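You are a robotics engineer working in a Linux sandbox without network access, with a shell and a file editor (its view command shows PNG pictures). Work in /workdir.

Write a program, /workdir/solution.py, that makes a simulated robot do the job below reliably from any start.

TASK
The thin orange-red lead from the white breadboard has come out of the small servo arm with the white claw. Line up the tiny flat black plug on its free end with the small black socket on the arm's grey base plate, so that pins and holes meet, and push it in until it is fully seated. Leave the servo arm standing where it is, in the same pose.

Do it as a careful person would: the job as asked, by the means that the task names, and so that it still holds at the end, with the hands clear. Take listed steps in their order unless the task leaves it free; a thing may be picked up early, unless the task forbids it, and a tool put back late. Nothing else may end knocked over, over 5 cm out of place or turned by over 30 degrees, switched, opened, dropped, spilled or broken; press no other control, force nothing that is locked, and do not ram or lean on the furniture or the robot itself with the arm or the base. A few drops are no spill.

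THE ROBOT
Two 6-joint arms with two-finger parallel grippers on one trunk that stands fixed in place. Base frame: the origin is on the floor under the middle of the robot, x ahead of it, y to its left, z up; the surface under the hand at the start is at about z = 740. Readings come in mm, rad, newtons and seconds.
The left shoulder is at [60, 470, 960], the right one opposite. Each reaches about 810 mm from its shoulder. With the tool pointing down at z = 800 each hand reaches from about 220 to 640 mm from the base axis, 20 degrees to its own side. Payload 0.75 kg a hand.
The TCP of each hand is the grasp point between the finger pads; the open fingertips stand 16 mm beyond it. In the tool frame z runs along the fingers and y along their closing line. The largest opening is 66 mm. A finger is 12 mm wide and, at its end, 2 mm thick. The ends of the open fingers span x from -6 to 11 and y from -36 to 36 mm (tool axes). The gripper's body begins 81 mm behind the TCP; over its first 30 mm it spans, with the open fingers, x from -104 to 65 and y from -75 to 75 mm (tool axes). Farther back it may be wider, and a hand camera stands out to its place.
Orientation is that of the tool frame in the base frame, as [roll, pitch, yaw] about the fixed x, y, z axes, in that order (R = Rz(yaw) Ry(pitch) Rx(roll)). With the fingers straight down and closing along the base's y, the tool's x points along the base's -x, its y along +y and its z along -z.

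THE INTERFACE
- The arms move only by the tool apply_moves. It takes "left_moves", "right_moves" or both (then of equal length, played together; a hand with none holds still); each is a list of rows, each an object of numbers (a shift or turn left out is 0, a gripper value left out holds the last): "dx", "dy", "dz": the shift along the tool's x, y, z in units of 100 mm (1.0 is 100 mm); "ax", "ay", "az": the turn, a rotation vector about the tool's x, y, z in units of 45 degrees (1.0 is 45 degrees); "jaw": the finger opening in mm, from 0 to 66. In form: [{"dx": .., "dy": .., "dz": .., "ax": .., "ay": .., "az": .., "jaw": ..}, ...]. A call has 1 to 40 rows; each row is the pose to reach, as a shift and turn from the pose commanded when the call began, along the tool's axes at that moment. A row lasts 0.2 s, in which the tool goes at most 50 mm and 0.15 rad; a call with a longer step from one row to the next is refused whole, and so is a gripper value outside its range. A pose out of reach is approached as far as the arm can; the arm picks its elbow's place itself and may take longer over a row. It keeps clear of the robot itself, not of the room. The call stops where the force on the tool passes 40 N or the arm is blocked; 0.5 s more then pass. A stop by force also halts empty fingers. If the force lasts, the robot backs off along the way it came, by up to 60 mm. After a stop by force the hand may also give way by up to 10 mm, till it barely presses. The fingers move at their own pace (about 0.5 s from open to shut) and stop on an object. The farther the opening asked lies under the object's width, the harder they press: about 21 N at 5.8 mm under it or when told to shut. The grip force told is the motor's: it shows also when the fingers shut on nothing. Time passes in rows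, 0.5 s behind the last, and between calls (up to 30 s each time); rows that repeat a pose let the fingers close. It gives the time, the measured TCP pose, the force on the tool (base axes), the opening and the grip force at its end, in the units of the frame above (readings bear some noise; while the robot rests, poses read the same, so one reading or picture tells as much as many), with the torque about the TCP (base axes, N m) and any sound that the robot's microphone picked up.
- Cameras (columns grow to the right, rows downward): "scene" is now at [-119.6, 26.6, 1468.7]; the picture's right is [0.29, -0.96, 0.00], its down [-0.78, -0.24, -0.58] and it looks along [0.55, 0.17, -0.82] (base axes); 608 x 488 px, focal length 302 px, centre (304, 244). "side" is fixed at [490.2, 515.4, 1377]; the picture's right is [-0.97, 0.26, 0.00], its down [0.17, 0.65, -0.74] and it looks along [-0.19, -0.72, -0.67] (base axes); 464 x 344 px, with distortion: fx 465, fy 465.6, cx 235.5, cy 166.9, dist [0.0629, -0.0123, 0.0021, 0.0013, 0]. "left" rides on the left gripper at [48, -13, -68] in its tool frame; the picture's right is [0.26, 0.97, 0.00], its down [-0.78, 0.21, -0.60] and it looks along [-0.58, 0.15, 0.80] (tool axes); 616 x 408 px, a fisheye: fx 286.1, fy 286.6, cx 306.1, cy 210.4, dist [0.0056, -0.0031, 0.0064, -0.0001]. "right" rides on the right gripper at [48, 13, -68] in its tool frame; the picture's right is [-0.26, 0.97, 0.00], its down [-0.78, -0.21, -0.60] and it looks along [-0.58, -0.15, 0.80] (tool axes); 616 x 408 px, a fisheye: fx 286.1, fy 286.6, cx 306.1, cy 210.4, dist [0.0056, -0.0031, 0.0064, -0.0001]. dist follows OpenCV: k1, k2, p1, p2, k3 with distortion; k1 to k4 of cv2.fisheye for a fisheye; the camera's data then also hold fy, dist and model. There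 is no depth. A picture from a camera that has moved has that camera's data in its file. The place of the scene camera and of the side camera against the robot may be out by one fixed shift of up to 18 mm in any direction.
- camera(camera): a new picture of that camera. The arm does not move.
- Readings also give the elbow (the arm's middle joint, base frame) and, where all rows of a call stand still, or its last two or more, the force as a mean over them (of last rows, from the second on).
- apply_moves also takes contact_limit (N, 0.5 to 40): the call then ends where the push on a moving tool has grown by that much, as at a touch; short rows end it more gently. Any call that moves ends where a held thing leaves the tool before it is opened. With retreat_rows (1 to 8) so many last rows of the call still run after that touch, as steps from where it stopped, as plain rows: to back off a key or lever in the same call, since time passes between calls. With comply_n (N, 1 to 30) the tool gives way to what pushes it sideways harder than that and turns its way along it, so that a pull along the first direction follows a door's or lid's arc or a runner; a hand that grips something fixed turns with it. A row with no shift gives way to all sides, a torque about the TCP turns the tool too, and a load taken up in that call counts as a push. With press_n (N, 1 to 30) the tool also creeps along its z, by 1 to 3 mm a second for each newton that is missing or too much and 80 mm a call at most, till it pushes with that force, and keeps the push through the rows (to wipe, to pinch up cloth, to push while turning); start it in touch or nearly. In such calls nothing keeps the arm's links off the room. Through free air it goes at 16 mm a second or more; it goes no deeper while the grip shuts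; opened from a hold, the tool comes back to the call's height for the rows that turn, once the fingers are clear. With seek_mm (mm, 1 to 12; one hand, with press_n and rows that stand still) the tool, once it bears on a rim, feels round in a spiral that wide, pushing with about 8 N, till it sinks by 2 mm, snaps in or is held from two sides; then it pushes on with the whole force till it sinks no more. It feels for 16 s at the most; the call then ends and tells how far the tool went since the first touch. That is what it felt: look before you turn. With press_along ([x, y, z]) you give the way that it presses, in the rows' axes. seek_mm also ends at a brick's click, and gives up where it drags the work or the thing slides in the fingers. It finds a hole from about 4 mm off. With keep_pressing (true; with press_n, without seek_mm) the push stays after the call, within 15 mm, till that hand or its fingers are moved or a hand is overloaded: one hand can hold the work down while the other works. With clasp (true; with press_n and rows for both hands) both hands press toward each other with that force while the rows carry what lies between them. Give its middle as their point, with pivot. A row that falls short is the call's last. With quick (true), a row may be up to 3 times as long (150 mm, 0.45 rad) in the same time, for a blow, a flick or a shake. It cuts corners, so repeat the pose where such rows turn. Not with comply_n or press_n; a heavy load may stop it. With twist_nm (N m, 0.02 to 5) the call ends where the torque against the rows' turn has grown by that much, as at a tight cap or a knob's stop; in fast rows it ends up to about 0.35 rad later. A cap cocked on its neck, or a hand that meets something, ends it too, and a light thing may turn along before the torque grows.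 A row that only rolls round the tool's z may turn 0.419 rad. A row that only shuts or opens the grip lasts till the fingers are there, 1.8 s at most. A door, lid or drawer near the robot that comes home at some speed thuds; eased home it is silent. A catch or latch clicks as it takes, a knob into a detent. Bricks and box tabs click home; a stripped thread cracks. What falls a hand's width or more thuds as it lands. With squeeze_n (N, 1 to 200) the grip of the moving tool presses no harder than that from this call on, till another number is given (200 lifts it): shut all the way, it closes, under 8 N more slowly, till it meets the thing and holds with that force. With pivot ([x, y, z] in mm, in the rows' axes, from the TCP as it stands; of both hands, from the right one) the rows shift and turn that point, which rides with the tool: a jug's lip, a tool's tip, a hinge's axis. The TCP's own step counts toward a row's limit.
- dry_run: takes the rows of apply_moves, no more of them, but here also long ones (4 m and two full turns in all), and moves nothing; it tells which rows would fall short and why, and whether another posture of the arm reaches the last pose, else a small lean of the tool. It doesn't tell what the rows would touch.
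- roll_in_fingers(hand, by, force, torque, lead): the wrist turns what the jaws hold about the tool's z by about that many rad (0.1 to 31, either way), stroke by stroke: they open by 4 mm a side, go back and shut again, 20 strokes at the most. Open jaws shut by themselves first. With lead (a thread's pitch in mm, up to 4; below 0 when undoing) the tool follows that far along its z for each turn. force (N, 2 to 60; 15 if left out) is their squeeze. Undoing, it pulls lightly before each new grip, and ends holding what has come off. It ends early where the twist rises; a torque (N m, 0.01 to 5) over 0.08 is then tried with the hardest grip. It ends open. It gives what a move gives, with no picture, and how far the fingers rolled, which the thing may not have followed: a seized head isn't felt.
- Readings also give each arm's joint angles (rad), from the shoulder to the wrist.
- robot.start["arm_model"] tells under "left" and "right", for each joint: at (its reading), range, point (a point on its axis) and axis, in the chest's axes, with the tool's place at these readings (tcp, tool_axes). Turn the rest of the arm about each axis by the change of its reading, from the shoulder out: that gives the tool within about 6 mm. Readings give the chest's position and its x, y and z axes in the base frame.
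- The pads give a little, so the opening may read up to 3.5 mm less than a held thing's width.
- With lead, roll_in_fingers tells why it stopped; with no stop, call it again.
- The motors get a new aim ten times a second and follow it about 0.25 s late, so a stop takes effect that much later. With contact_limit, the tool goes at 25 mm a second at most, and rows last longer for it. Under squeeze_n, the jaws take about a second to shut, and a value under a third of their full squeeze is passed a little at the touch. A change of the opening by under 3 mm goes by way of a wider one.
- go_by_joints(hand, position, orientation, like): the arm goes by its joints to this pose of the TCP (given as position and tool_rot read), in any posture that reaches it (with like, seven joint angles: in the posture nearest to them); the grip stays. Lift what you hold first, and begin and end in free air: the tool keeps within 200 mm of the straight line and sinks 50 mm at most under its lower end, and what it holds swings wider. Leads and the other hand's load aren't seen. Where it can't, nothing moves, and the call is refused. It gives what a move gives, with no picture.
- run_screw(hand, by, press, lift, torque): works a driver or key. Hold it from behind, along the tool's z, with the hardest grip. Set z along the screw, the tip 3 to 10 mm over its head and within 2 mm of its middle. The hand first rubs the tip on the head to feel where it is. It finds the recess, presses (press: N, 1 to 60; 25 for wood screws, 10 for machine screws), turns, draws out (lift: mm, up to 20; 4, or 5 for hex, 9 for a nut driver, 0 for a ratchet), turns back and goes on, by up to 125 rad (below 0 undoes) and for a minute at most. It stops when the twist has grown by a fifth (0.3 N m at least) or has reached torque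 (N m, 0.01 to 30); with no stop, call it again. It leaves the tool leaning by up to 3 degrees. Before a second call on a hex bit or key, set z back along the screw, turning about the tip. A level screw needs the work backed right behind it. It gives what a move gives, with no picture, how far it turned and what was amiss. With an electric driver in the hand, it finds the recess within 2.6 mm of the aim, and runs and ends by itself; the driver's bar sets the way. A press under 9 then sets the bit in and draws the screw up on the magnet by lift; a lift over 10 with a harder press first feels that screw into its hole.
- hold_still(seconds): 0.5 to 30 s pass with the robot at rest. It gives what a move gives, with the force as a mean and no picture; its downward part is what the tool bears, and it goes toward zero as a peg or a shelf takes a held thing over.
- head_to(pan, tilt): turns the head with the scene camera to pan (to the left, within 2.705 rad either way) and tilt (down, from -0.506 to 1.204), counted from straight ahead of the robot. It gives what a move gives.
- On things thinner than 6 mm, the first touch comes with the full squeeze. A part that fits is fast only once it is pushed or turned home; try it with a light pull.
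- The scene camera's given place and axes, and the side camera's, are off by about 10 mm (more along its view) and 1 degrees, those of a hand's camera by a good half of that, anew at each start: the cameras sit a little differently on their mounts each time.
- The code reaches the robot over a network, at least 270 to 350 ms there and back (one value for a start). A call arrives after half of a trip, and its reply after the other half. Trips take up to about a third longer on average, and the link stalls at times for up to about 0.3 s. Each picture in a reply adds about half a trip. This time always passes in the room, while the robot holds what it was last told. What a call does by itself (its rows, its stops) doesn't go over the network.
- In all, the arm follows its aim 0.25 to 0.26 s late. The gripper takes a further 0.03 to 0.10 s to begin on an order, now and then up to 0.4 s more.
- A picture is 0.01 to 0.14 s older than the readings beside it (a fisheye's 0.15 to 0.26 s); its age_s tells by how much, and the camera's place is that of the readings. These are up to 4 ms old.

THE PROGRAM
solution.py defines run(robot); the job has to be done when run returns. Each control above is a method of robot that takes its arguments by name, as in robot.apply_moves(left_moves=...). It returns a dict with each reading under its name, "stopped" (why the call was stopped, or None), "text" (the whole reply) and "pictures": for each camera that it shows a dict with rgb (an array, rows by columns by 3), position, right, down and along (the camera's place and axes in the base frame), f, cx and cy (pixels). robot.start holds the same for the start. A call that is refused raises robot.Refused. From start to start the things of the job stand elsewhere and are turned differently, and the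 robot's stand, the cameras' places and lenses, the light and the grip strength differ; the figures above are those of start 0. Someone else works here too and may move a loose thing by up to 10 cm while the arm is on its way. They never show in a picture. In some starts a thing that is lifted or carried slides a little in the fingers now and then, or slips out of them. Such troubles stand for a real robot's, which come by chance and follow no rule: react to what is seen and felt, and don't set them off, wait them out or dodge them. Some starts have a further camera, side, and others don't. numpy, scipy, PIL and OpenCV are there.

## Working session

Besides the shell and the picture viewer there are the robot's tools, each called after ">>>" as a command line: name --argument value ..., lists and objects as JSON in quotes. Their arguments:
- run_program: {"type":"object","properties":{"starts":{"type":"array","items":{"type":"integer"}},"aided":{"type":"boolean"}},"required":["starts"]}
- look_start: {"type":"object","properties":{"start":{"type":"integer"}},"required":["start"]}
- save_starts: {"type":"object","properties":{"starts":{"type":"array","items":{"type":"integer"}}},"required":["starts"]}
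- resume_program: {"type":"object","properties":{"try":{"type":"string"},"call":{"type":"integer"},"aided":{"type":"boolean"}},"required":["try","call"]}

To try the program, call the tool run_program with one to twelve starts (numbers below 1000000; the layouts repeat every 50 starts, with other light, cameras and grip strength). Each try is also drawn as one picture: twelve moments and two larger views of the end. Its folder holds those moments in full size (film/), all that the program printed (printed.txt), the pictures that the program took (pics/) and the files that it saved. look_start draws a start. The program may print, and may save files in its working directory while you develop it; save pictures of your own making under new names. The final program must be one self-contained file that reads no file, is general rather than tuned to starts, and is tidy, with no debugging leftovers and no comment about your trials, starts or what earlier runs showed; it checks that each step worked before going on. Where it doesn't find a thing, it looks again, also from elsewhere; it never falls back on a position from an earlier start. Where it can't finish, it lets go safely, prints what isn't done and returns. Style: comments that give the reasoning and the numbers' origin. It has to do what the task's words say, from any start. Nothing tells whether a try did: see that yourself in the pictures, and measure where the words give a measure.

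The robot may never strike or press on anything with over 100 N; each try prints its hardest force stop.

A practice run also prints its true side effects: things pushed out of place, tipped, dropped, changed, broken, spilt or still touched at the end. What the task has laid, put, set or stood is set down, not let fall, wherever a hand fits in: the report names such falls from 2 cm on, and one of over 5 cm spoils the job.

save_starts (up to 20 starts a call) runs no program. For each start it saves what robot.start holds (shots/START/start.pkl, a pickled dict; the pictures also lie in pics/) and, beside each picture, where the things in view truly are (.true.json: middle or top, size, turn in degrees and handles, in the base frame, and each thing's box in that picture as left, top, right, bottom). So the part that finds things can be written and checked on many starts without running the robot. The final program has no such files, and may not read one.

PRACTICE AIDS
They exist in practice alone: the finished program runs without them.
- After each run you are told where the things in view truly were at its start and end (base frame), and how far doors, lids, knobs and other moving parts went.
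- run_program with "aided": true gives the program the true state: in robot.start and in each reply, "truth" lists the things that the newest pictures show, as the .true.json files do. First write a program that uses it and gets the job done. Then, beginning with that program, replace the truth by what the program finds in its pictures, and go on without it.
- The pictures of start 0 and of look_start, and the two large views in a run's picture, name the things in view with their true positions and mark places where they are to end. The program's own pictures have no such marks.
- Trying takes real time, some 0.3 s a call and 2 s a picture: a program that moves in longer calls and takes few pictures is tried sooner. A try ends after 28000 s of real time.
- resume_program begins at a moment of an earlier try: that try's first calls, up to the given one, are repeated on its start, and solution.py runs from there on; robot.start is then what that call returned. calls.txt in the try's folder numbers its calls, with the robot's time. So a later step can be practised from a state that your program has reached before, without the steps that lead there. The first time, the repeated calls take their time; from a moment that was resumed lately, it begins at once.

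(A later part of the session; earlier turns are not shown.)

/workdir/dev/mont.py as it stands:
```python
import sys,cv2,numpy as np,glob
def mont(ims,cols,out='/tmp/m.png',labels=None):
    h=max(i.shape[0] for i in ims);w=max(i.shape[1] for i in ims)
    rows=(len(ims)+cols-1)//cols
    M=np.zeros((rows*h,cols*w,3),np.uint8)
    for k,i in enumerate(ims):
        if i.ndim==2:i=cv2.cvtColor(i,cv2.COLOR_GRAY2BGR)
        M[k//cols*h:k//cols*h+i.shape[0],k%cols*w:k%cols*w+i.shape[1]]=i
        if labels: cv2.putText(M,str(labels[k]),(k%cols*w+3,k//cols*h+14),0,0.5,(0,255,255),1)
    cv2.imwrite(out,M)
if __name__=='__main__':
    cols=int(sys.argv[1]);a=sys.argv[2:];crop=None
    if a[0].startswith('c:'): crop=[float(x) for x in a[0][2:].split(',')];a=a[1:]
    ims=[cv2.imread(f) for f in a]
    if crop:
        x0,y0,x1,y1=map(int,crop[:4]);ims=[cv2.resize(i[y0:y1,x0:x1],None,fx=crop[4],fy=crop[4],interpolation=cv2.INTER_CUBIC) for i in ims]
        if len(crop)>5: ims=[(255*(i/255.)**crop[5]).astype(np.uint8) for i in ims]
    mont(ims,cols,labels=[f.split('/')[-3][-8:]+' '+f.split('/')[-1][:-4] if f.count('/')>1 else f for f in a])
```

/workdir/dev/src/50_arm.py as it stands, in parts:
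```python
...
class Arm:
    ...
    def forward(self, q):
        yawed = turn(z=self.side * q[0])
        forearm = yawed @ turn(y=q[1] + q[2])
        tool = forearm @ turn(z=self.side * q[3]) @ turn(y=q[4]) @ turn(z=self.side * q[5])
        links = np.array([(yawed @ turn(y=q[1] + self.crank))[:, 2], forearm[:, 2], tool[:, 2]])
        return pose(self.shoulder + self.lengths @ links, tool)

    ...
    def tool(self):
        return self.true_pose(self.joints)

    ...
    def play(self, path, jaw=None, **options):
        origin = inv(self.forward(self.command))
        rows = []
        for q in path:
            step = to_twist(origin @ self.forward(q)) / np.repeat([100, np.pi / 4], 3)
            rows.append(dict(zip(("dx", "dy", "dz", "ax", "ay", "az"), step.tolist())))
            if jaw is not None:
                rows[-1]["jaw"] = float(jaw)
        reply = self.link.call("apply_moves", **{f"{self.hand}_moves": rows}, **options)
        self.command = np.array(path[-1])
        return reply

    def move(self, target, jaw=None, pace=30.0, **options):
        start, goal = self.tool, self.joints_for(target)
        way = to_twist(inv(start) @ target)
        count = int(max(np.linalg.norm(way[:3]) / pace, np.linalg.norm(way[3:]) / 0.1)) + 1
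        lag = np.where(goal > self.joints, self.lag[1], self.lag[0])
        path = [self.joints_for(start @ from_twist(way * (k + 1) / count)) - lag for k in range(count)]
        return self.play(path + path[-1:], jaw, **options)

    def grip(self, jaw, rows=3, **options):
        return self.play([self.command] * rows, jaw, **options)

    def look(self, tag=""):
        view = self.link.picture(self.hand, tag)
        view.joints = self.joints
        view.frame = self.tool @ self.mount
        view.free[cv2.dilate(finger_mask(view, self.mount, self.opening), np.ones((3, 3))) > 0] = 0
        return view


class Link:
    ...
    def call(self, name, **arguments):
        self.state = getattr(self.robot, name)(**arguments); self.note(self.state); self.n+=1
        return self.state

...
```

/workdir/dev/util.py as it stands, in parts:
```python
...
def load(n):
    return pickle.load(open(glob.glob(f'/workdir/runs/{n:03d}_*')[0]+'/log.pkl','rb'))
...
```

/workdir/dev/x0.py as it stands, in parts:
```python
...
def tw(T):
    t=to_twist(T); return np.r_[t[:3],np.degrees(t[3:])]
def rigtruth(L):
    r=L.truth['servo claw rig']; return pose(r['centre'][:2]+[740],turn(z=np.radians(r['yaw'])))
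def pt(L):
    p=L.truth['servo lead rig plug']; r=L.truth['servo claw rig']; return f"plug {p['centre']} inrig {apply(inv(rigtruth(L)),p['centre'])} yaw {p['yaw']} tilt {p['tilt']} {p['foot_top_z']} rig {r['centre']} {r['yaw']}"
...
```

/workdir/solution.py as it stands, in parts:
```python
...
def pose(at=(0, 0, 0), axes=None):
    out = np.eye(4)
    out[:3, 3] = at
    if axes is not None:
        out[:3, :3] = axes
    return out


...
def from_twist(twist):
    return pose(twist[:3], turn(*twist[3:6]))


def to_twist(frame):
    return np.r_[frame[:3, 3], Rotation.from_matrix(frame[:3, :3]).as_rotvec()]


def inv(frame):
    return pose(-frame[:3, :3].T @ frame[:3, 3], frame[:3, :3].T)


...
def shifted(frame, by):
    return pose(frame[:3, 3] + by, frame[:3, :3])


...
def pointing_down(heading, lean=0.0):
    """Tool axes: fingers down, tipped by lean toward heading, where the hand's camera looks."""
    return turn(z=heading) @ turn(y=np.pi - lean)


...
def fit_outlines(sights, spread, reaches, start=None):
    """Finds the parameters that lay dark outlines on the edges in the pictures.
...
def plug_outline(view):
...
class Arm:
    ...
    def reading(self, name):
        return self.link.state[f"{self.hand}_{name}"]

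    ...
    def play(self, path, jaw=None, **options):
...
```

View /tmp/m.png

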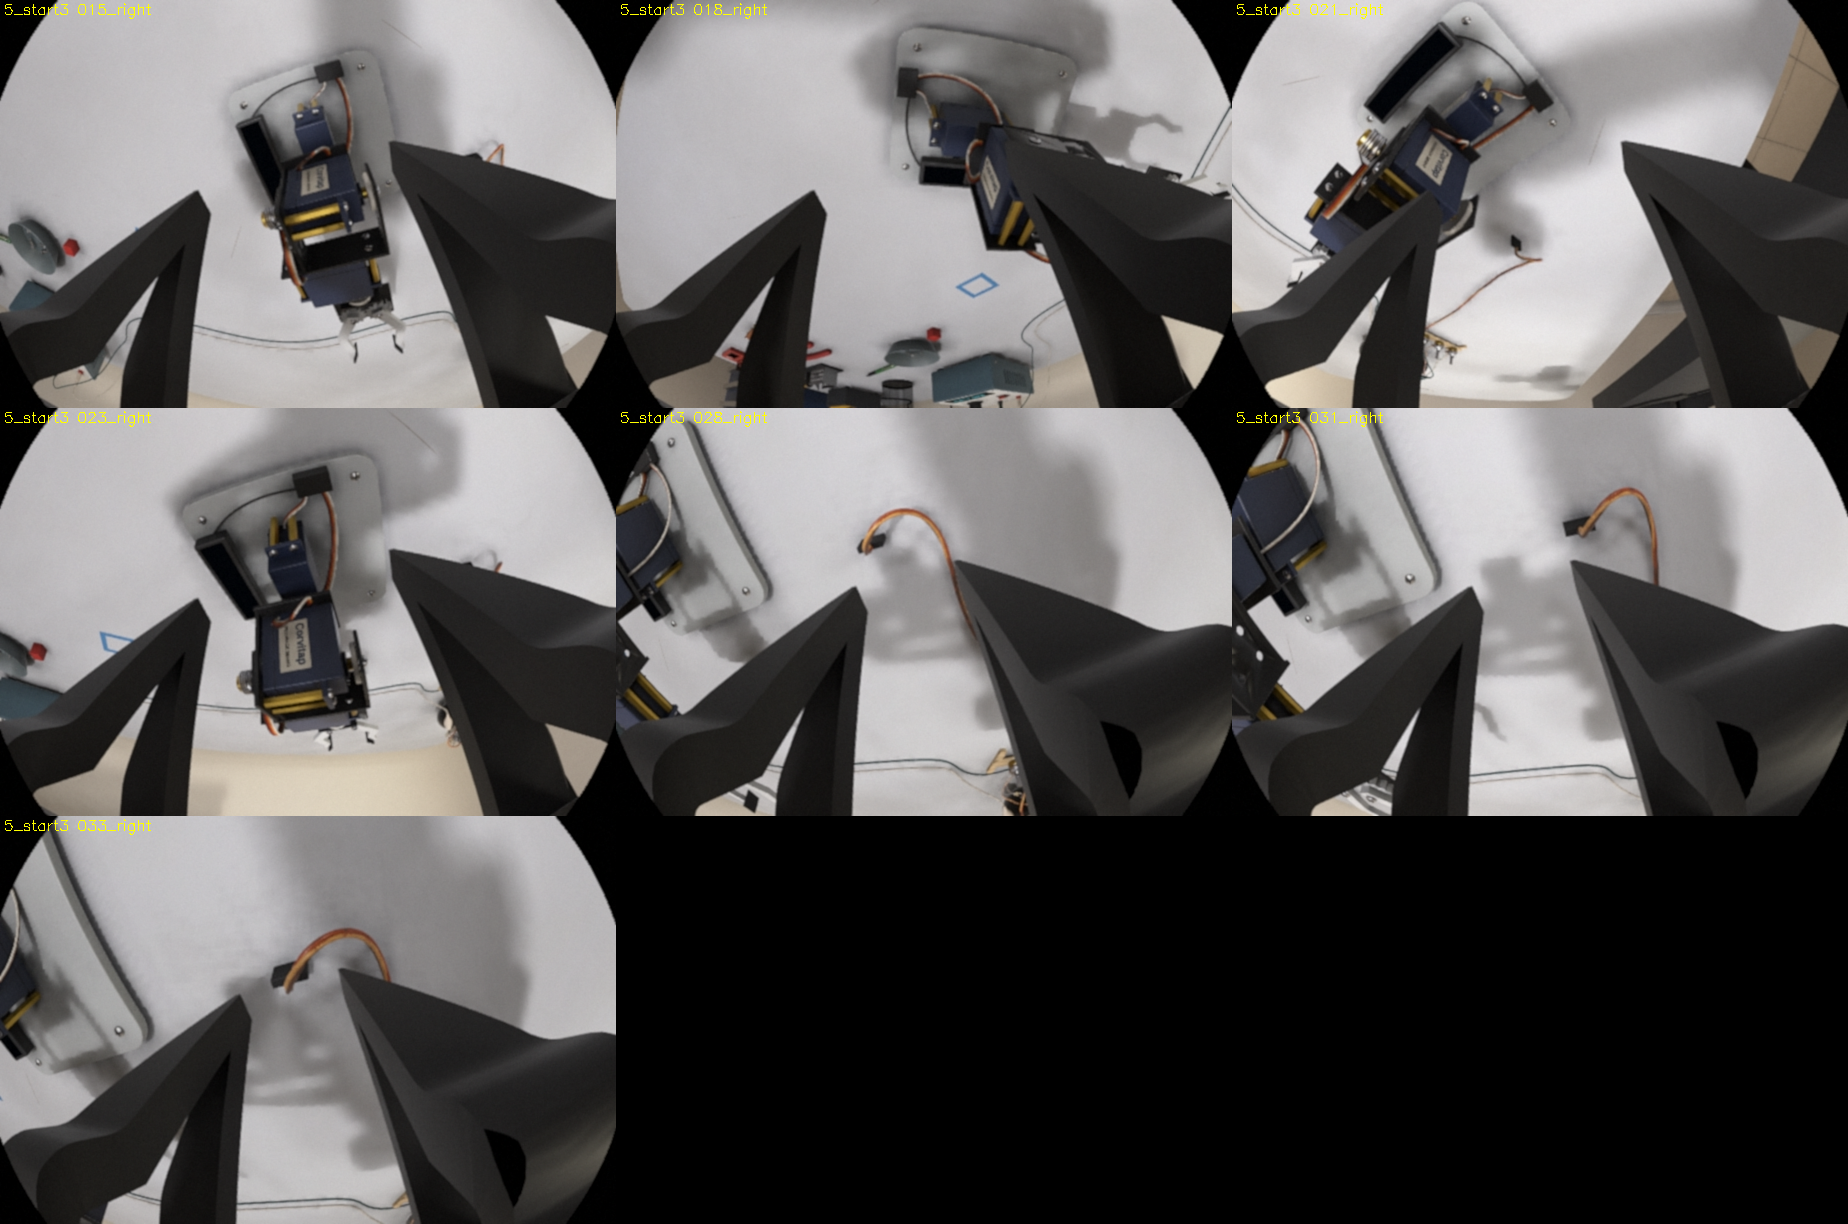

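```bash
cd /workdir/dev; python3 - <<'E'
import re
s=open('src/50_arm.py').read()
old=s[s.index("        rows = []\n        for q in path:"):s.index("            step = to_twist(origin")]
new='''        rows, fine = [], [self.command]
        for q in path:
            step = to_twist(inv(self.forward(fine[-1])) @ self.forward(q))
            count = int(max(np.linalg.norm(step[:3]) / 42, np.linalg.norm(step[3:]) / 0.125)) + 1
            fine += list(np.linspace(fine[-1], q, count + 1)[1:])
        for q in fine[1:]:
'''
open('src/50_arm.py','w').write(s.replace(old,new))
E
cat >> x0.py <<'E'
def restore(robot,path):
    st=pickle.load(open(path,'rb')); robot.start.update(st['start'])
    L=Link(robot); A=Arm(L,'right'); O=Arm(L,'left'); A.dirs=np.ones(6)
    A.mount,A.error,A.command=st['A']; O.mount,O.error,O.command=st['O']
    if 'truth' in st: L.truth={**st['truth'],**L.truth}
    L.call('hold_still',seconds=0.5)
    return L,A,O,st
def store(L,A,O,st,name,**k):
    pickle.dump({**st,**dict(A=(A.mount,A.error,A.command),O=(O.mount,O.error,O.command),truth=L.truth),**k},open(name,'wb')); print('stored',name,L.n)
def inhand(L,A,guess):
    v=A.look('held'); T=inv(A.mount)@guess
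    x,C,s=fit_outlines([(v,lambda x:T@from_twist(x),plug_outline(v))],[1.5,.3,1.5,.03,.1,.03],(8,6,4,3,2,2)); print('inhand',x[:3],np.degrees(x[3:]),round(s,2),np.sqrt(np.diag(C)))
    return guess@from_twist(x)
E
cat > x2.py <<'E'
def run(robot):
    L,A,O,st=restore(robot,'/workdir/runs/005_start3/state.pkl'); plug=st['plug']
    try:
        G=pose([0,0,0],pointing_down(0,0))@pose([-4.6,0,-16])
        A.move(plug@G,pace=5); print(tw(inv(plug@G)@A.tool)); A.look('pre'); print(pt(L)); rig=rigtruth(L)
        A.grip(0,5); print(L.state['text']); H=inv(A.tool)@plug; H[1,3]=0; inhand(L,A,H); print(pt(L))
        A.move(shifted(plug@G,[0,0,60]),pace=10); H=inhand(L,A,H); print(pt(L),(A.tool@H)[:3,3],A.opening)
        A.move(rig@pose([-70,60,70])@inv(H),pace=15)
        A.move(rig@pose([-52,21,40])@inv(H),pace=10); H=inhand(L,A,H); print(pt(L),tw(inv(rig)@A.tool@H),A.opening)
        L.call('hold_still',seconds=0.5)
        store(L,A,O,st,'state.pkl',H=H)
    finally: pickle.dump(L.log,open('log.pkl','wb'))
E
cat src/*.py x0.py x2.py > ../solution.py
```

```text
(no output)
```

>>> resume_program --try "005_start3" --call 27 --aided true

```text
start 3: the program ran to its end; ended at 58 s after 11 calls; force stops 0; side effects: rig plug is still touched; servo lead is still touched; picture: runs/006_start3/film.png
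truly, at the start (base frame, mm): servo lead rig plug middle [422.0, -70.0, 746.0], turned 41.0 degrees; servo claw rig middle [468.0, -194.0, 765.0], turned 42.0 degrees; claw turntable middle [470.0, -197.0, 815.0], turned to -0.0 degrees (shut -75.0, open 75.0); claw boom middle [509.0, -170.0, 826.0], turned to -0.0 degrees (shut -25.0, open 50.0); claw wrist middle [547.0, -132.0, 815.0], turned to 0.0 degrees (shut -75.0, open 75.0); claw thumb middle [559.0, -87.0, 828.0], turned to 17.5 degrees (shut 0.0, open 35.0); claw finger middle [585.0, -117.0, 828.0], turned to 17.5 degrees (shut 0.0, open 35.0); servo lead middle [543.0, 103.0, 766.0]; pan knob middle [524.0, 219.0, 769.0], turned to 0.0 degrees (shut -150.0, open 150.0); roll knob middle [544.0, 194.0, 769.0], turned to -0.0 degrees (shut -150.0, open 150.0); tilt knob middle [563.0, 169.0, 769.0], turned to -50.0 degrees (shut -150.0, open 150.0); claw knob middle [583.0, 144.0, 769.0], turned to 0.0 degrees (shut -150.0, open 150.0); knob board middle [572.0, 187.0, 760.0], turned -52.0 degrees
truly, at the end (base frame, mm): servo lead rig plug middle [417.0, -214.0, 782.0], turned 43.0 degrees; servo claw rig middle [468.0, -194.0, 765.0], turned 42.0 degrees; claw turntable middle [470.0, -197.0, 815.0], turned to -0.0 degrees (shut -75.0, open 75.0); claw boom middle [509.0, -170.0, 826.0], turned to -0.0 degrees (shut -25.0, open 50.0); claw wrist middle [547.0, -132.0, 815.0], turned to 0.0 degrees (shut -75.0, open 75.0); claw thumb middle [559.0, -87.0, 828.0], turned to 17.5 degrees (shut 0.0, open 35.0); claw finger middle [585.0, -117.0, 828.0], turned to 17.5 degrees (shut 0.0, open 35.0); servo lead middle [533.0, -24.0, 782.0]; knob board middle [527.0, 164.0, 760.0], turned -78.0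 degrees; crocodile clip middle [585.0, 217.0, 802.0], turned -166.0 degrees; roll wire middle [589.0, 220.0, 795.0]; pan wire middle [591.0, 218.0, 794.0]; claw wire middle [591.0, 195.0, 799.0]; green test lead middle [762.0, -171.0, 763.0]; tilt wire middle [616.0, 167.0, 798.0]; test cube middle [700.0, -435.0, 748.0], turned -78.0 degrees
truly, parts that move: claw turntable turns from -75 (shut) to 75 (open) degrees: -0 at the start, -0 to -0 on the way, -0 at the end; claw boom turns from -25 (shut) to 50 (open) degrees: -0 at the start, -0 to -0 on the way, -0 at the end; claw wrist turns from -75 (shut) to 75 (open) degrees: 0 at the start, 0 to 0 on the way, 0 at the end; claw thumb turns from 0 (shut) to 35 (open) degrees: 17.5 at the start, 17.5 to 17.5 on the way, 17.5 at the end; claw finger turns from 0 (shut) to 35 (open) degrees: 17.5 at the start, 17.5 to 17.5 on the way, 17.5 at the end; pan knob turns from -150 (shut) to 150 (open) degrees: 0 at the start, 0 to 0 on the way, 0 at the end; roll knob turns from -150 (shut) to 150 (open) degrees: -0 at the start, -0 to -0 on the way, -0 at the end; tilt knob turns from -150 (shut) to 150 (open) degrees: -50 at the start, -50 to -50 on the way, -50 at the end
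[ 0.07 -1.87  1.64  0.25 -0.08  0.18]
plug [422.0, -70.0, 746.0] inrig [ 48.79 122.93   6.  ] yaw 41.0 tilt 2 [740.0, 752.0] rig [468.0, -194.0, 765.0] 42.0
t: 47.6
left_position: [299.0, 251.3, 942.8]
left_tool_rot: [3.126, -0.016, -3.14]
left_ft_force: [2.3, -0.9, -0.3]
left_mean force: [2.25, -2.18, -1.28]
left_wrist_torque: [0.0, 0.02, 0.02]
left_gripper_width: 30.1
left_grasp_force: 0.1
left_joint angles: [0.742, -0.021, 0.0, 1.998, 0.0, 1.187, 0.744]
left_elbow: [98.9, 434.0, 1261.1]
right_position: [422.8, -65.7, 761.9]
right_tool_rot: [3.135, 0.073, -2.376]
right_ft_force: [14.2, 15.7, -0.9]
right_mean force: [14.72, 17.4, -2.21]
right_wrist_torque: [-0.27, 0.1, 0.02]
right_gripper_width: 11.5
right_grasp_force: 23.4
right_joint angles: [0.84, 0.869, 0.0, 1.215, 0.002, 0.986, 0.07]
right_elbow: [239.0, -271.1, 1108.1]
right joints allow a turn about the tool's z of: [2.967, -3.142]
chest position: [0.2, 0.0, 960.0]
chest axes: [[1.0, 0.0, 0.0], [0.0, 1.0, 0.0], [0.0, 0.0, 1.0]]
head pan, tilt: [-0.148, 0.998]
inhand [0.77 0.   0.39] [-0.29 -1.06  0.55] 0.93 [0.75 0.3  1.28 0.03 0.02 0.02]
plug [423.0, -71.0, 747.0] inrig [ 48.86 121.52   7.  ] yaw 43.0 tilt 3 [740.0, 753.0] rig [468.0, -194.0, 765.0] 42.0
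inhand [0.79 0.   0.33] [-0.88 -2.58  1.68] 0.93 [0.74 0.3  1.28 0.03 0.02 0.02]
plug [419.0, -70.0, 805.0] inrig [ 46.56 124.94  65.  ] yaw 44.0 tilt 3 [799.0, 811.0] rig [468.0, -194.0, 765.0] 42.0 [419.33 -69.83 805.17] 11.5
inhand [-0.01  0.    0.04] [-0.14  0.89  0.25] 0.73 [0.68 0.3  1.32 0.03 0.02 0.02]
plug [416.0, -214.0, 781.0] inrig [-52.03  19.93  41.  ] yaw 43.0 tilt 1 [775.0, 788.0] rig [468.0, -194.0, 765.0] 42.0 [-52.12  19.76  40.95  -0.36   0.54   0.39] 11.5
stored state.pkl 11
```

View /workdir/runs/006_start3/film.png

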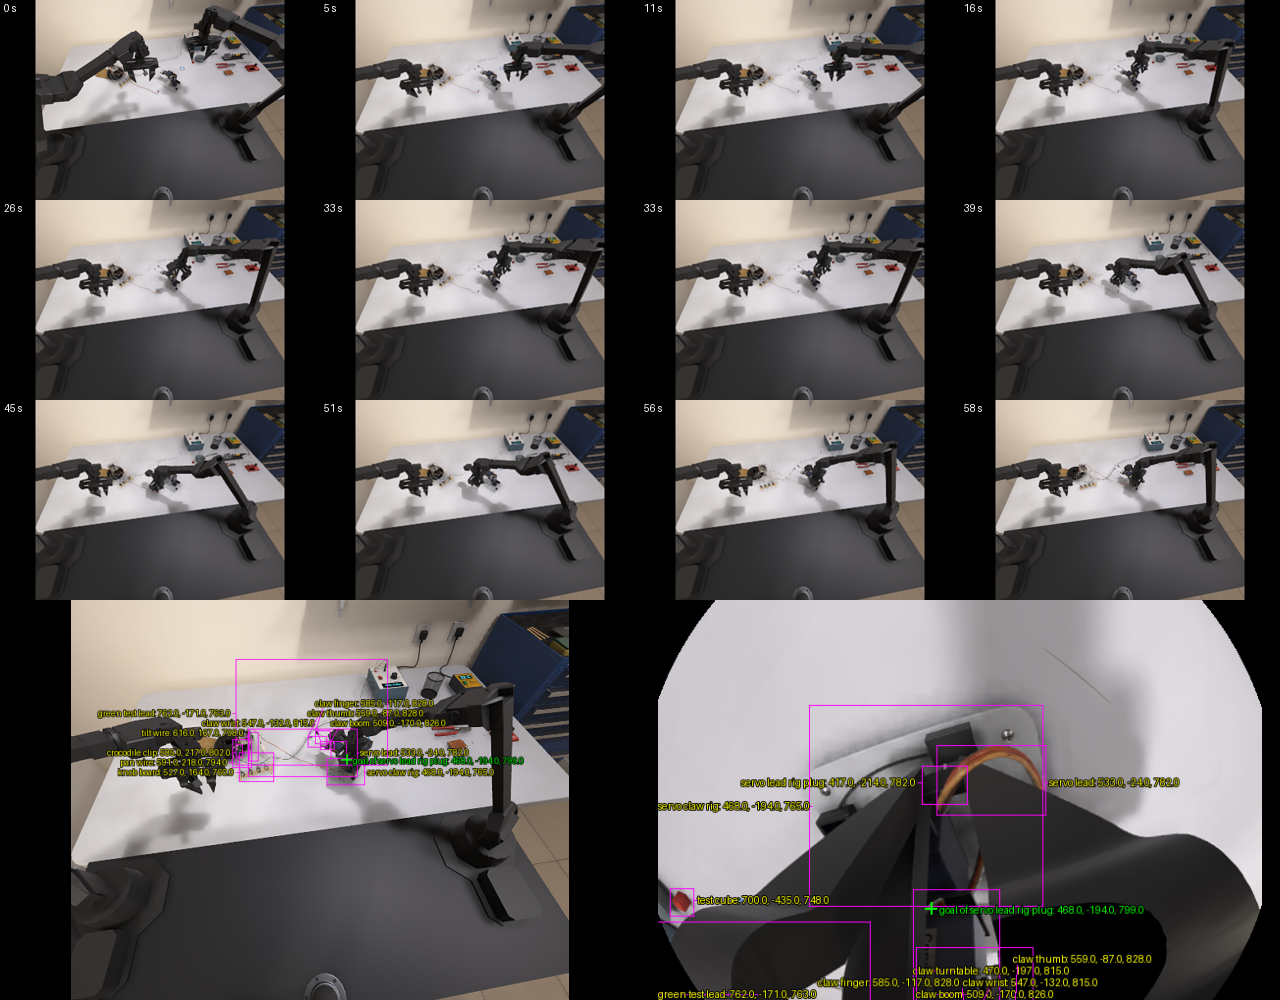

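```bash
cd /workdir; ls runs/006_start3/pics runs/006_start3/film; cat runs/006_start3/calls.txt | tail -14; python3 dev/mont.py 2 c:150,60,450,280,3,0.7 $(ls runs/006_start3/pics/*right.png | tail -4)
```

```text
runs/006_start3/film:
00_0s.png
01_5s.png
02_11s.png
03_16s.png
04_26s.png
05_33s.png
06_33s.png
07_39s.png
08_45s.png
09_51s.png
10_56s.png
11_58s.png

runs/006_start3/pics:
034_right.json
034_right.png
038_right.json
038_right.png
040_right.json
040_right.png
043_right.json
043_right.png
047_right.json
047_right.png
25 39.7 s camera
26 41.5 s apply_moves
27 41.8 s camera
28 43.2 s hold_still
29 45.0 s apply_moves
30 45.4 s camera
31 47.6 s apply_moves
32 48.0 s camera
33 50.6 s apply_moves
34 50.9 s camera
35 53.9 s apply_moves
36 56.2 s apply_moves
37 56.5 s camera
38 58.0 s hold_still
```

View /tmp/m.png

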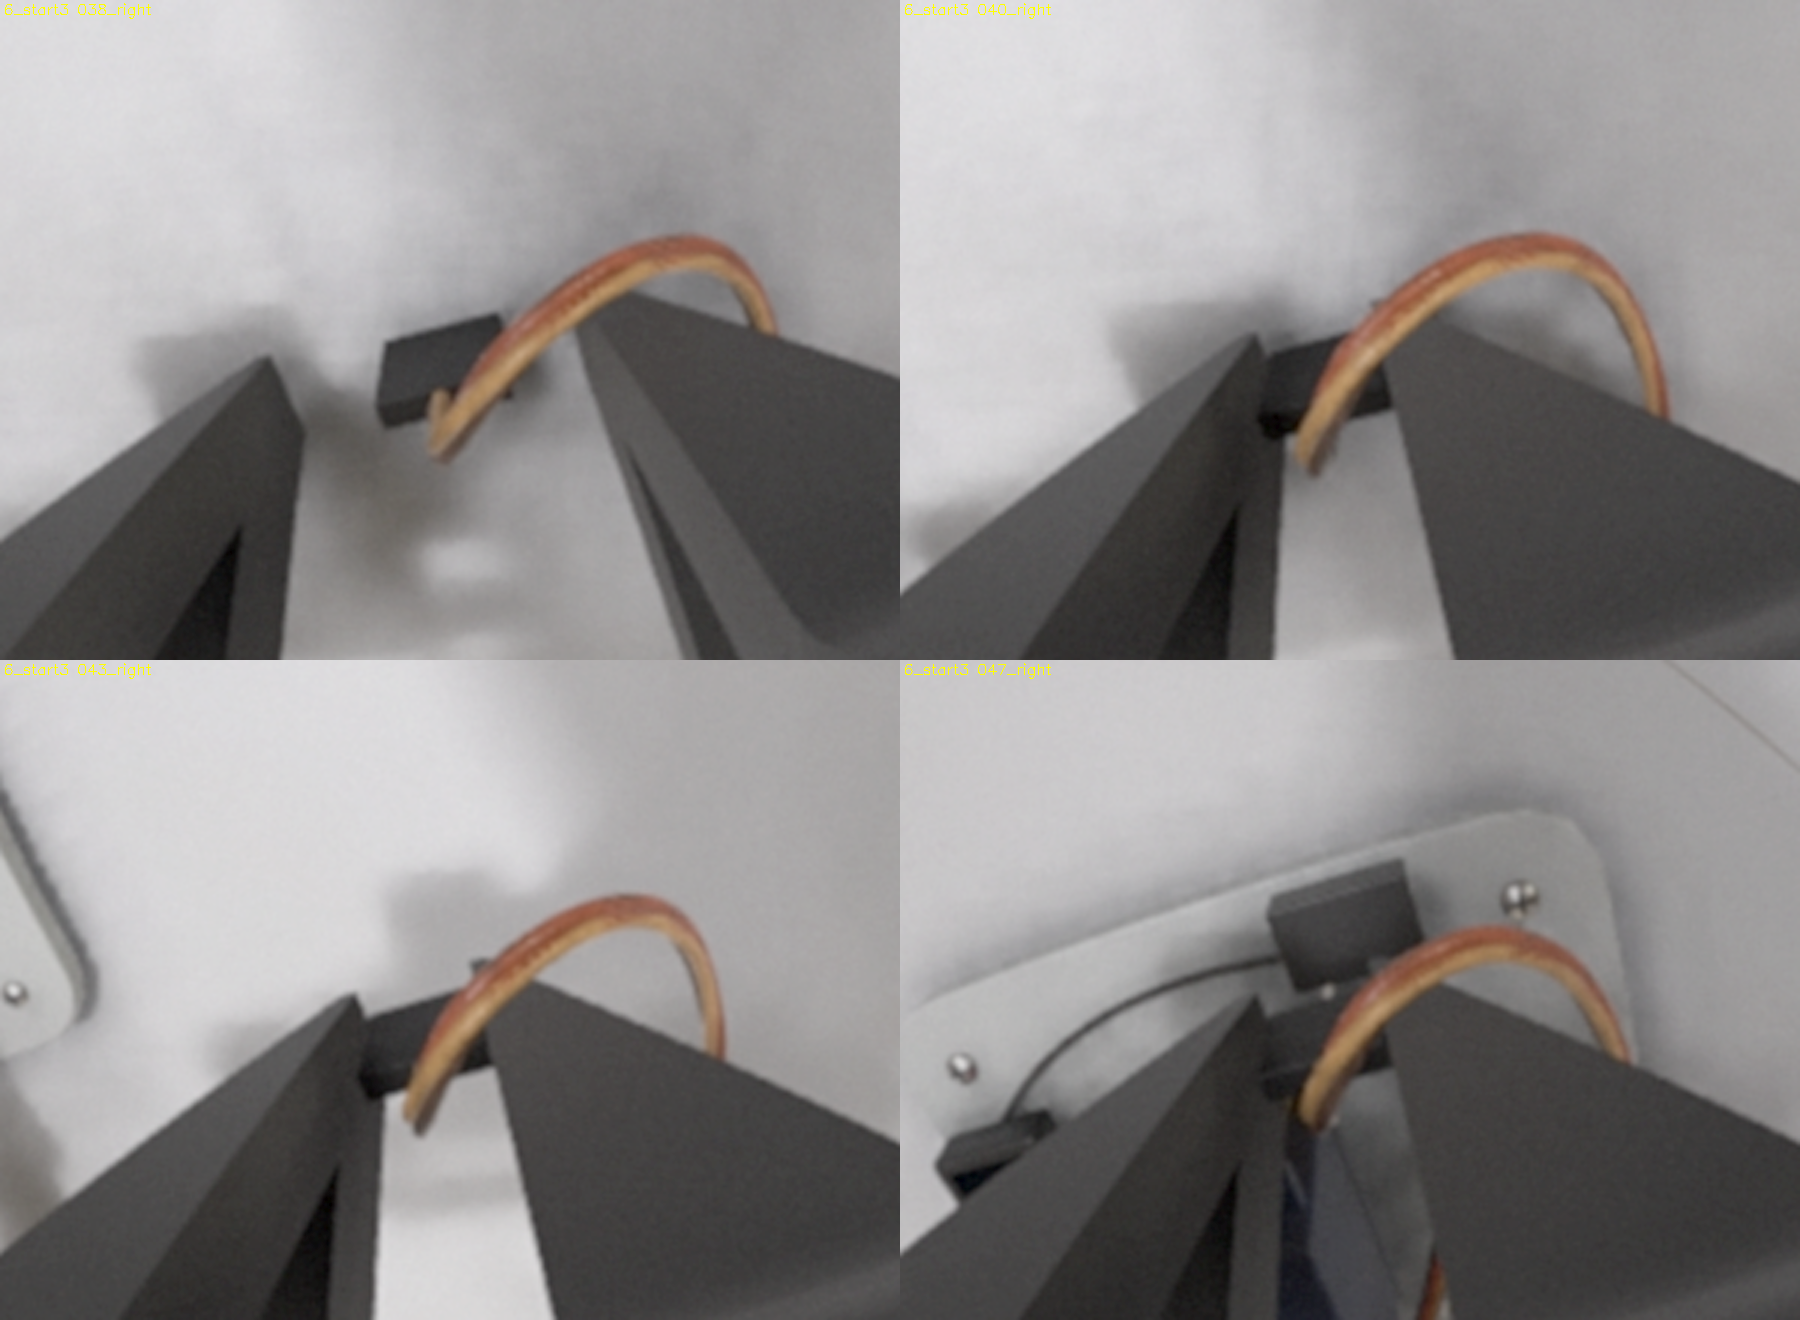

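```bash
cd /workdir; python3 -c "
import cv2;print(cv2.imread('runs/006_start3/film/11_58s.png').shape)"; python3 dev/mont.py 2 c:120,100,400,280,3.3 runs/006_start3/film/{03,08,09,11}*
```

```text
(400, 640, 3)
```

View /tmp/m.png

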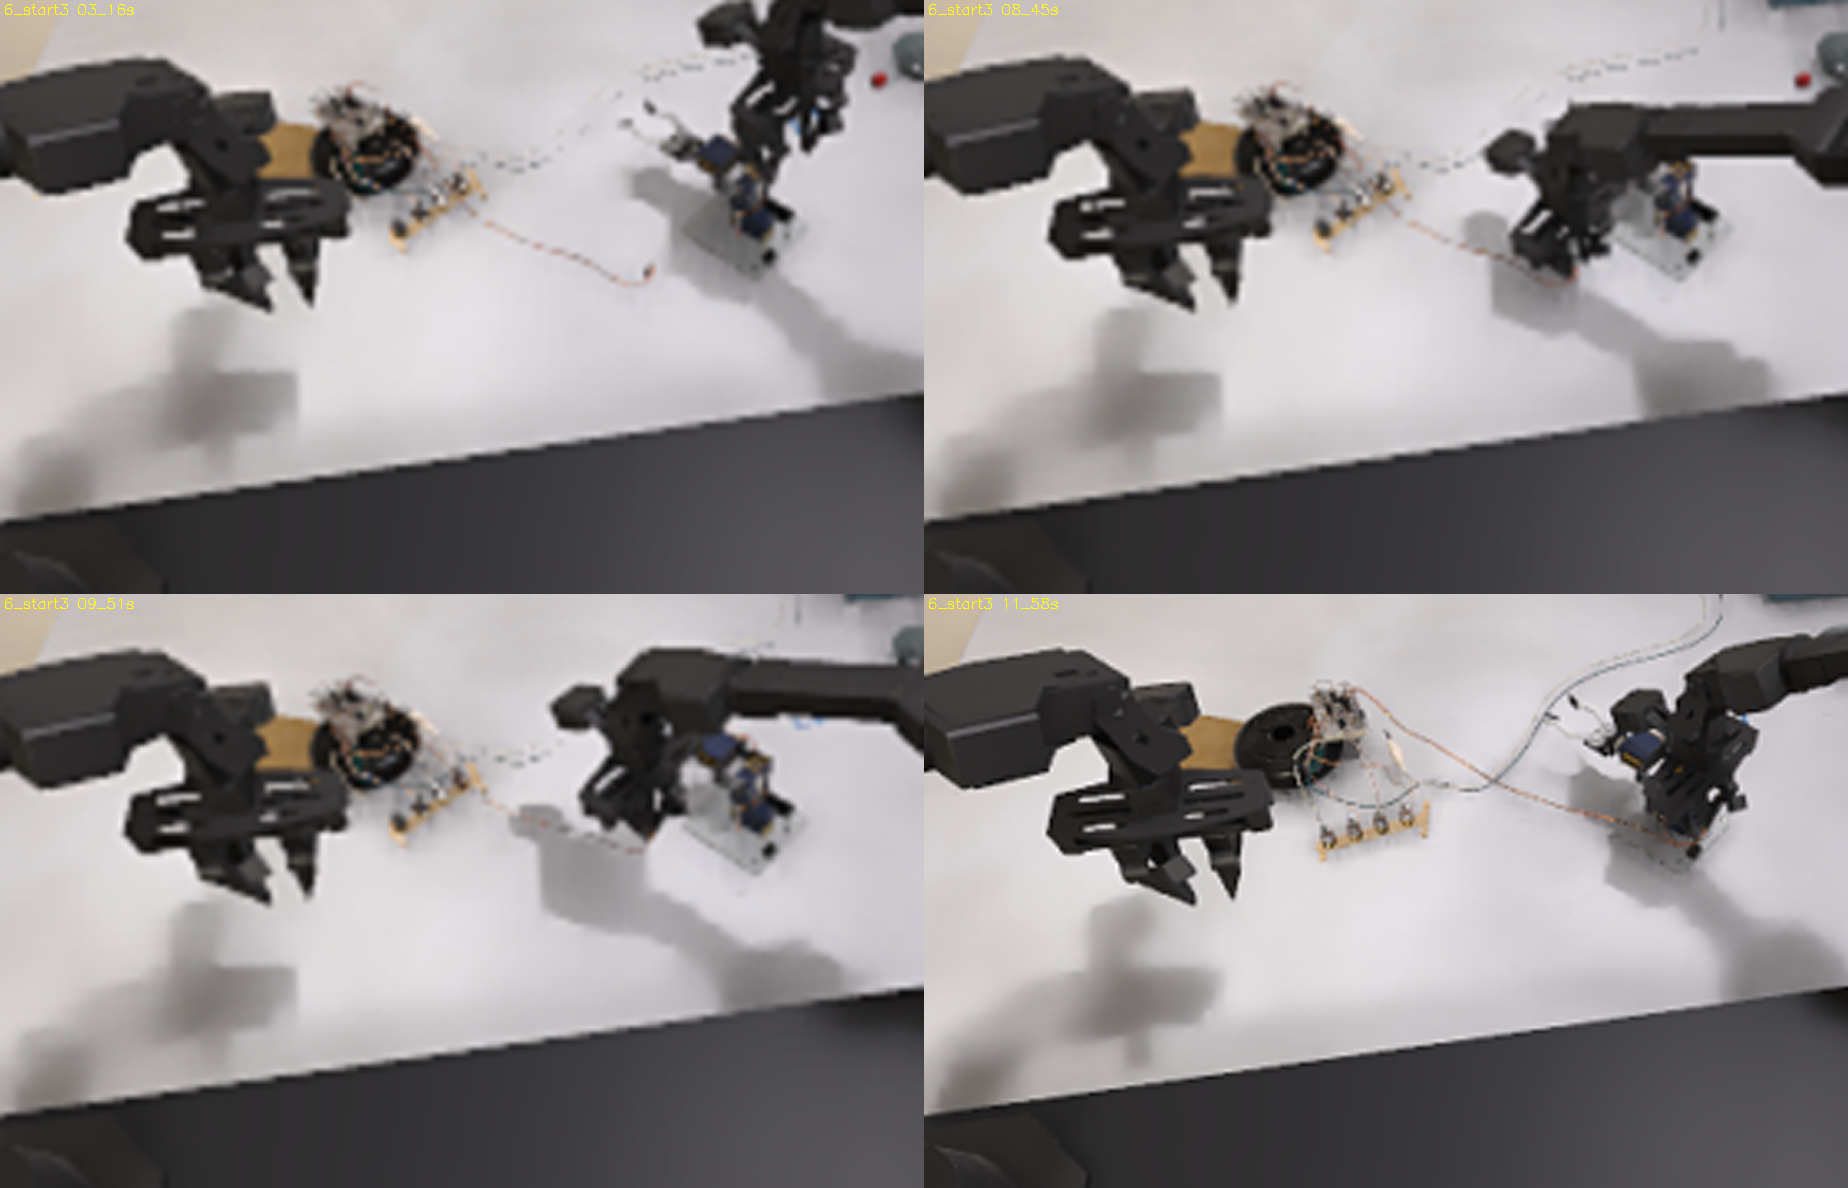

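```bash
cd /workdir; python3 dev/mont.py 3 c:0,0,200,280,3.1,0.6 runs/005_start3/pics/0{28,31,33}_right.png runs/006_start3/pics/0{38,40,43}_right.png
```

```text
(no output)
```

View /tmp/m.png

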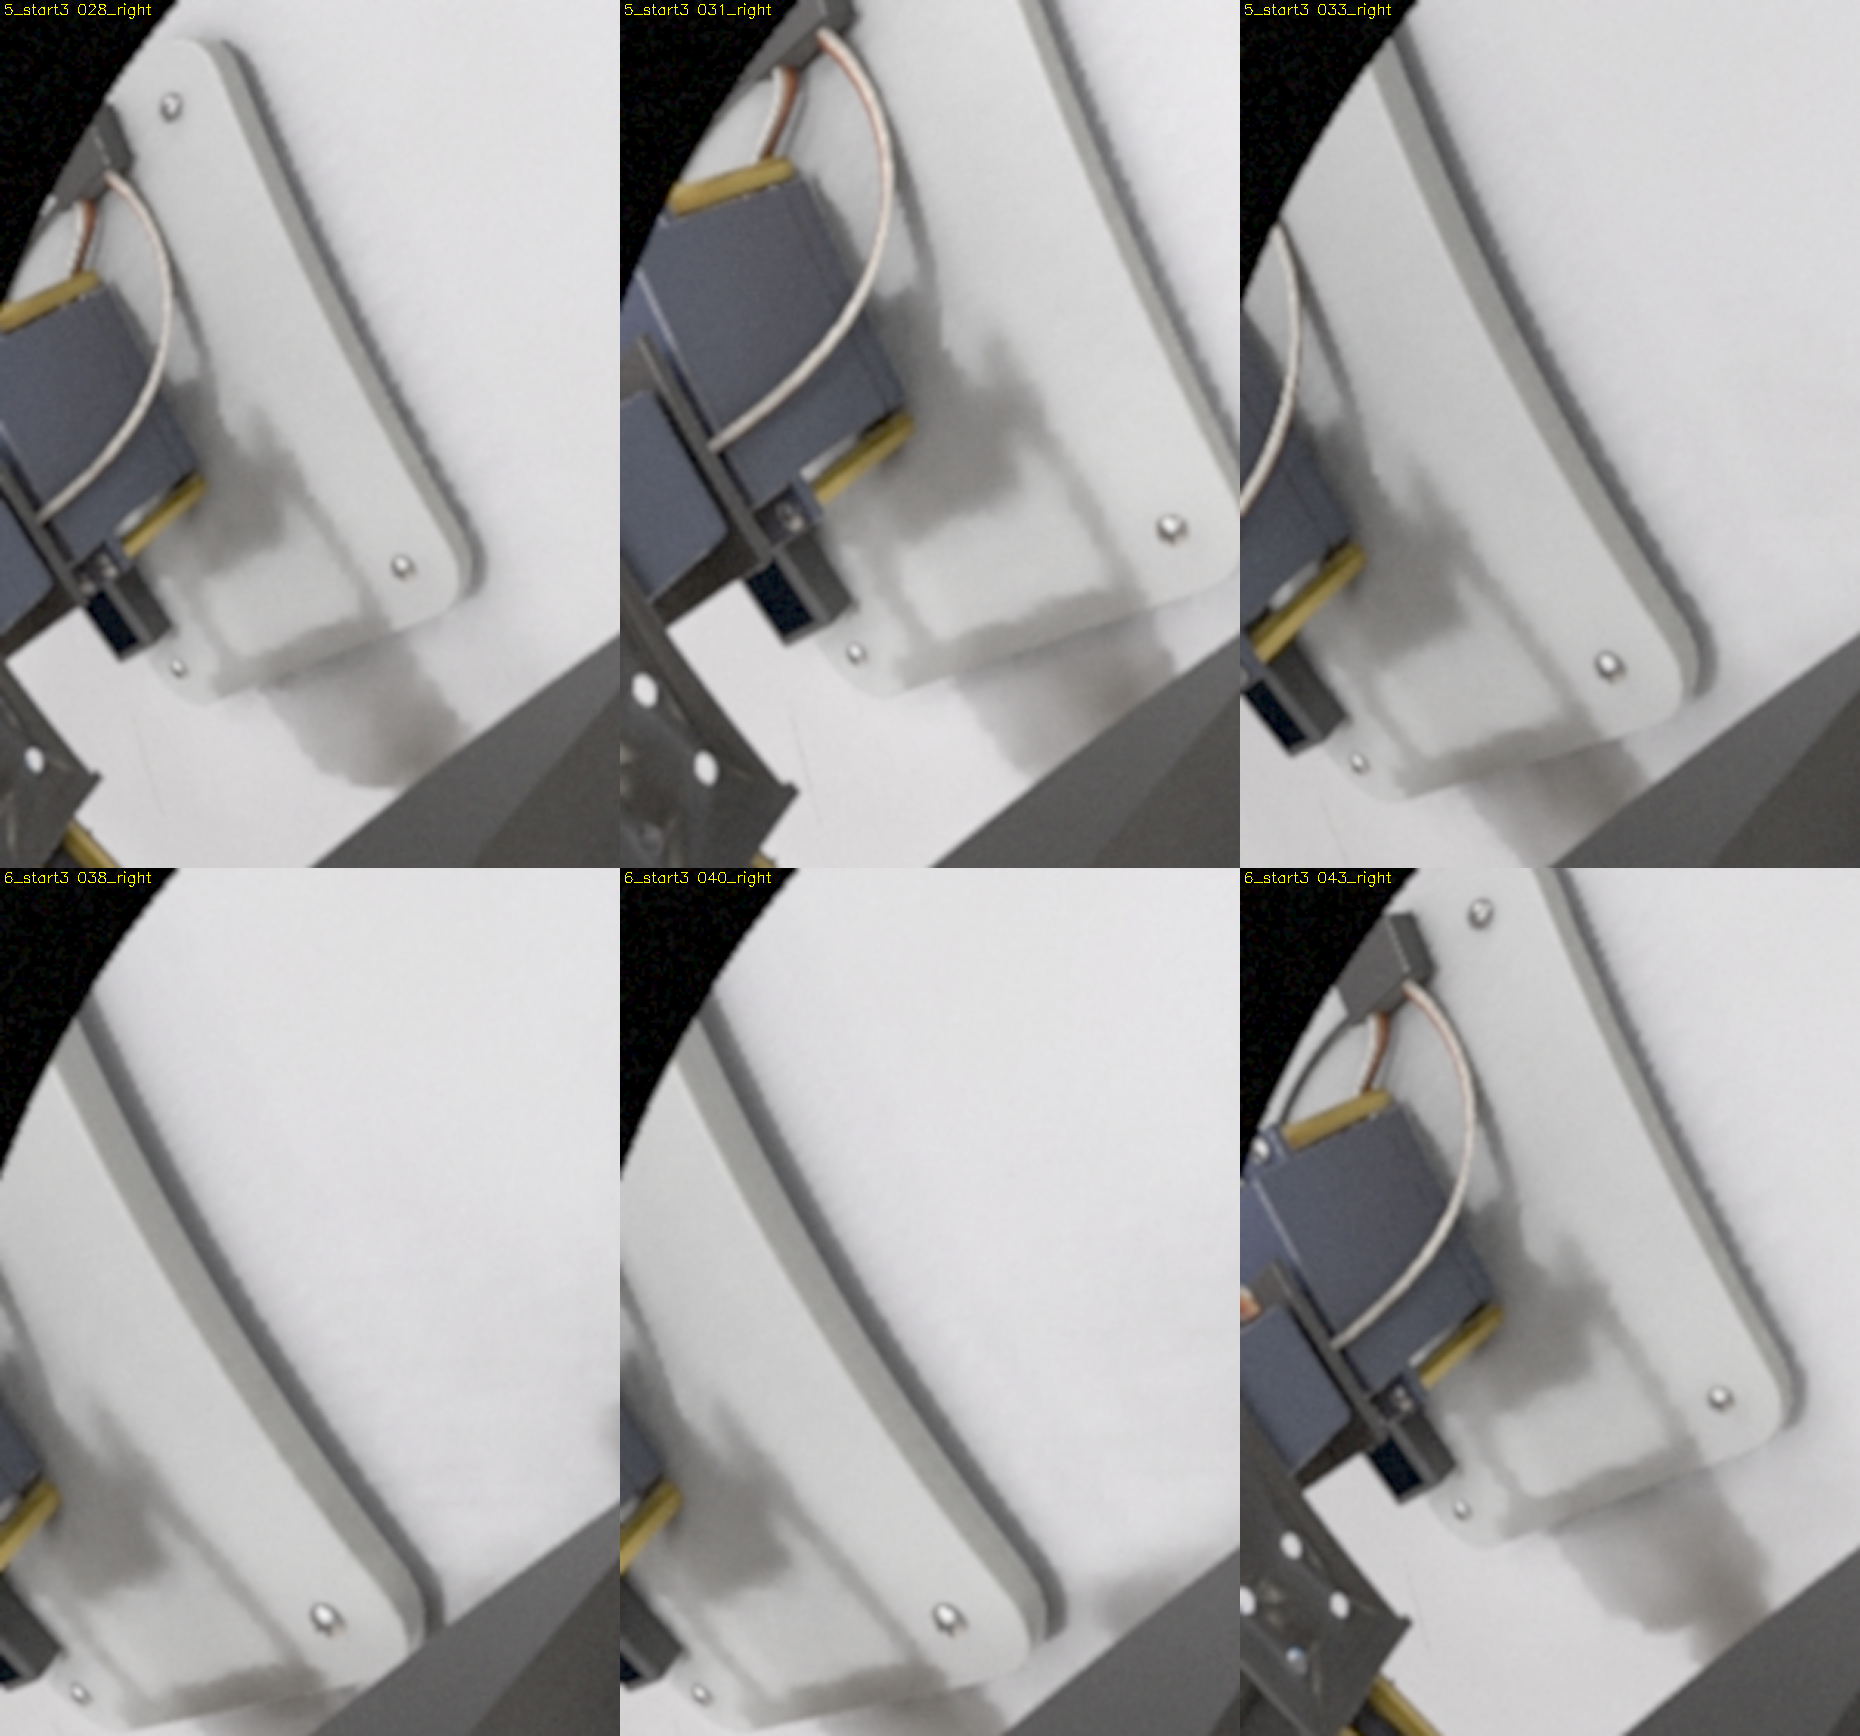

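```bash
cd /workdir/dev; cat > x3.py <<'E'
def run(robot):
    L,A,O,st=restore(robot,'/workdir/runs/006_start3/state.pkl'); H=st['H']; rig=rigtruth(L)
    def rep(tag,pic=True):
        s=L.state; extra=[l for l in s['text'].split('\n') if not l.startswith(('left','right','chest','head','t:'))]
        if pic: A.look(tag)
        print(tag,tw(inv(rig)@A.tool@H),A.reading('ft_force'),A.opening,s['stopped'],extra,pt(L) if pic else '')
    try:
        A.move(rig@pose([-52,21,25])@inv(H),pace=4); rep('above')
        A.play([A.command]*10,press_n=8); rep('press8')
        A.play([A.command]*10,press_n=18); rep('press18')
        A.play([A.command]*10,press_n=15,seek_mm=5); rep('seek')
    finally: pickle.dump(L.log,open('log.pkl','wb'))
E
cat src/*.py x0.py x3.py > ../solution.py
```

```text
(no output)
```

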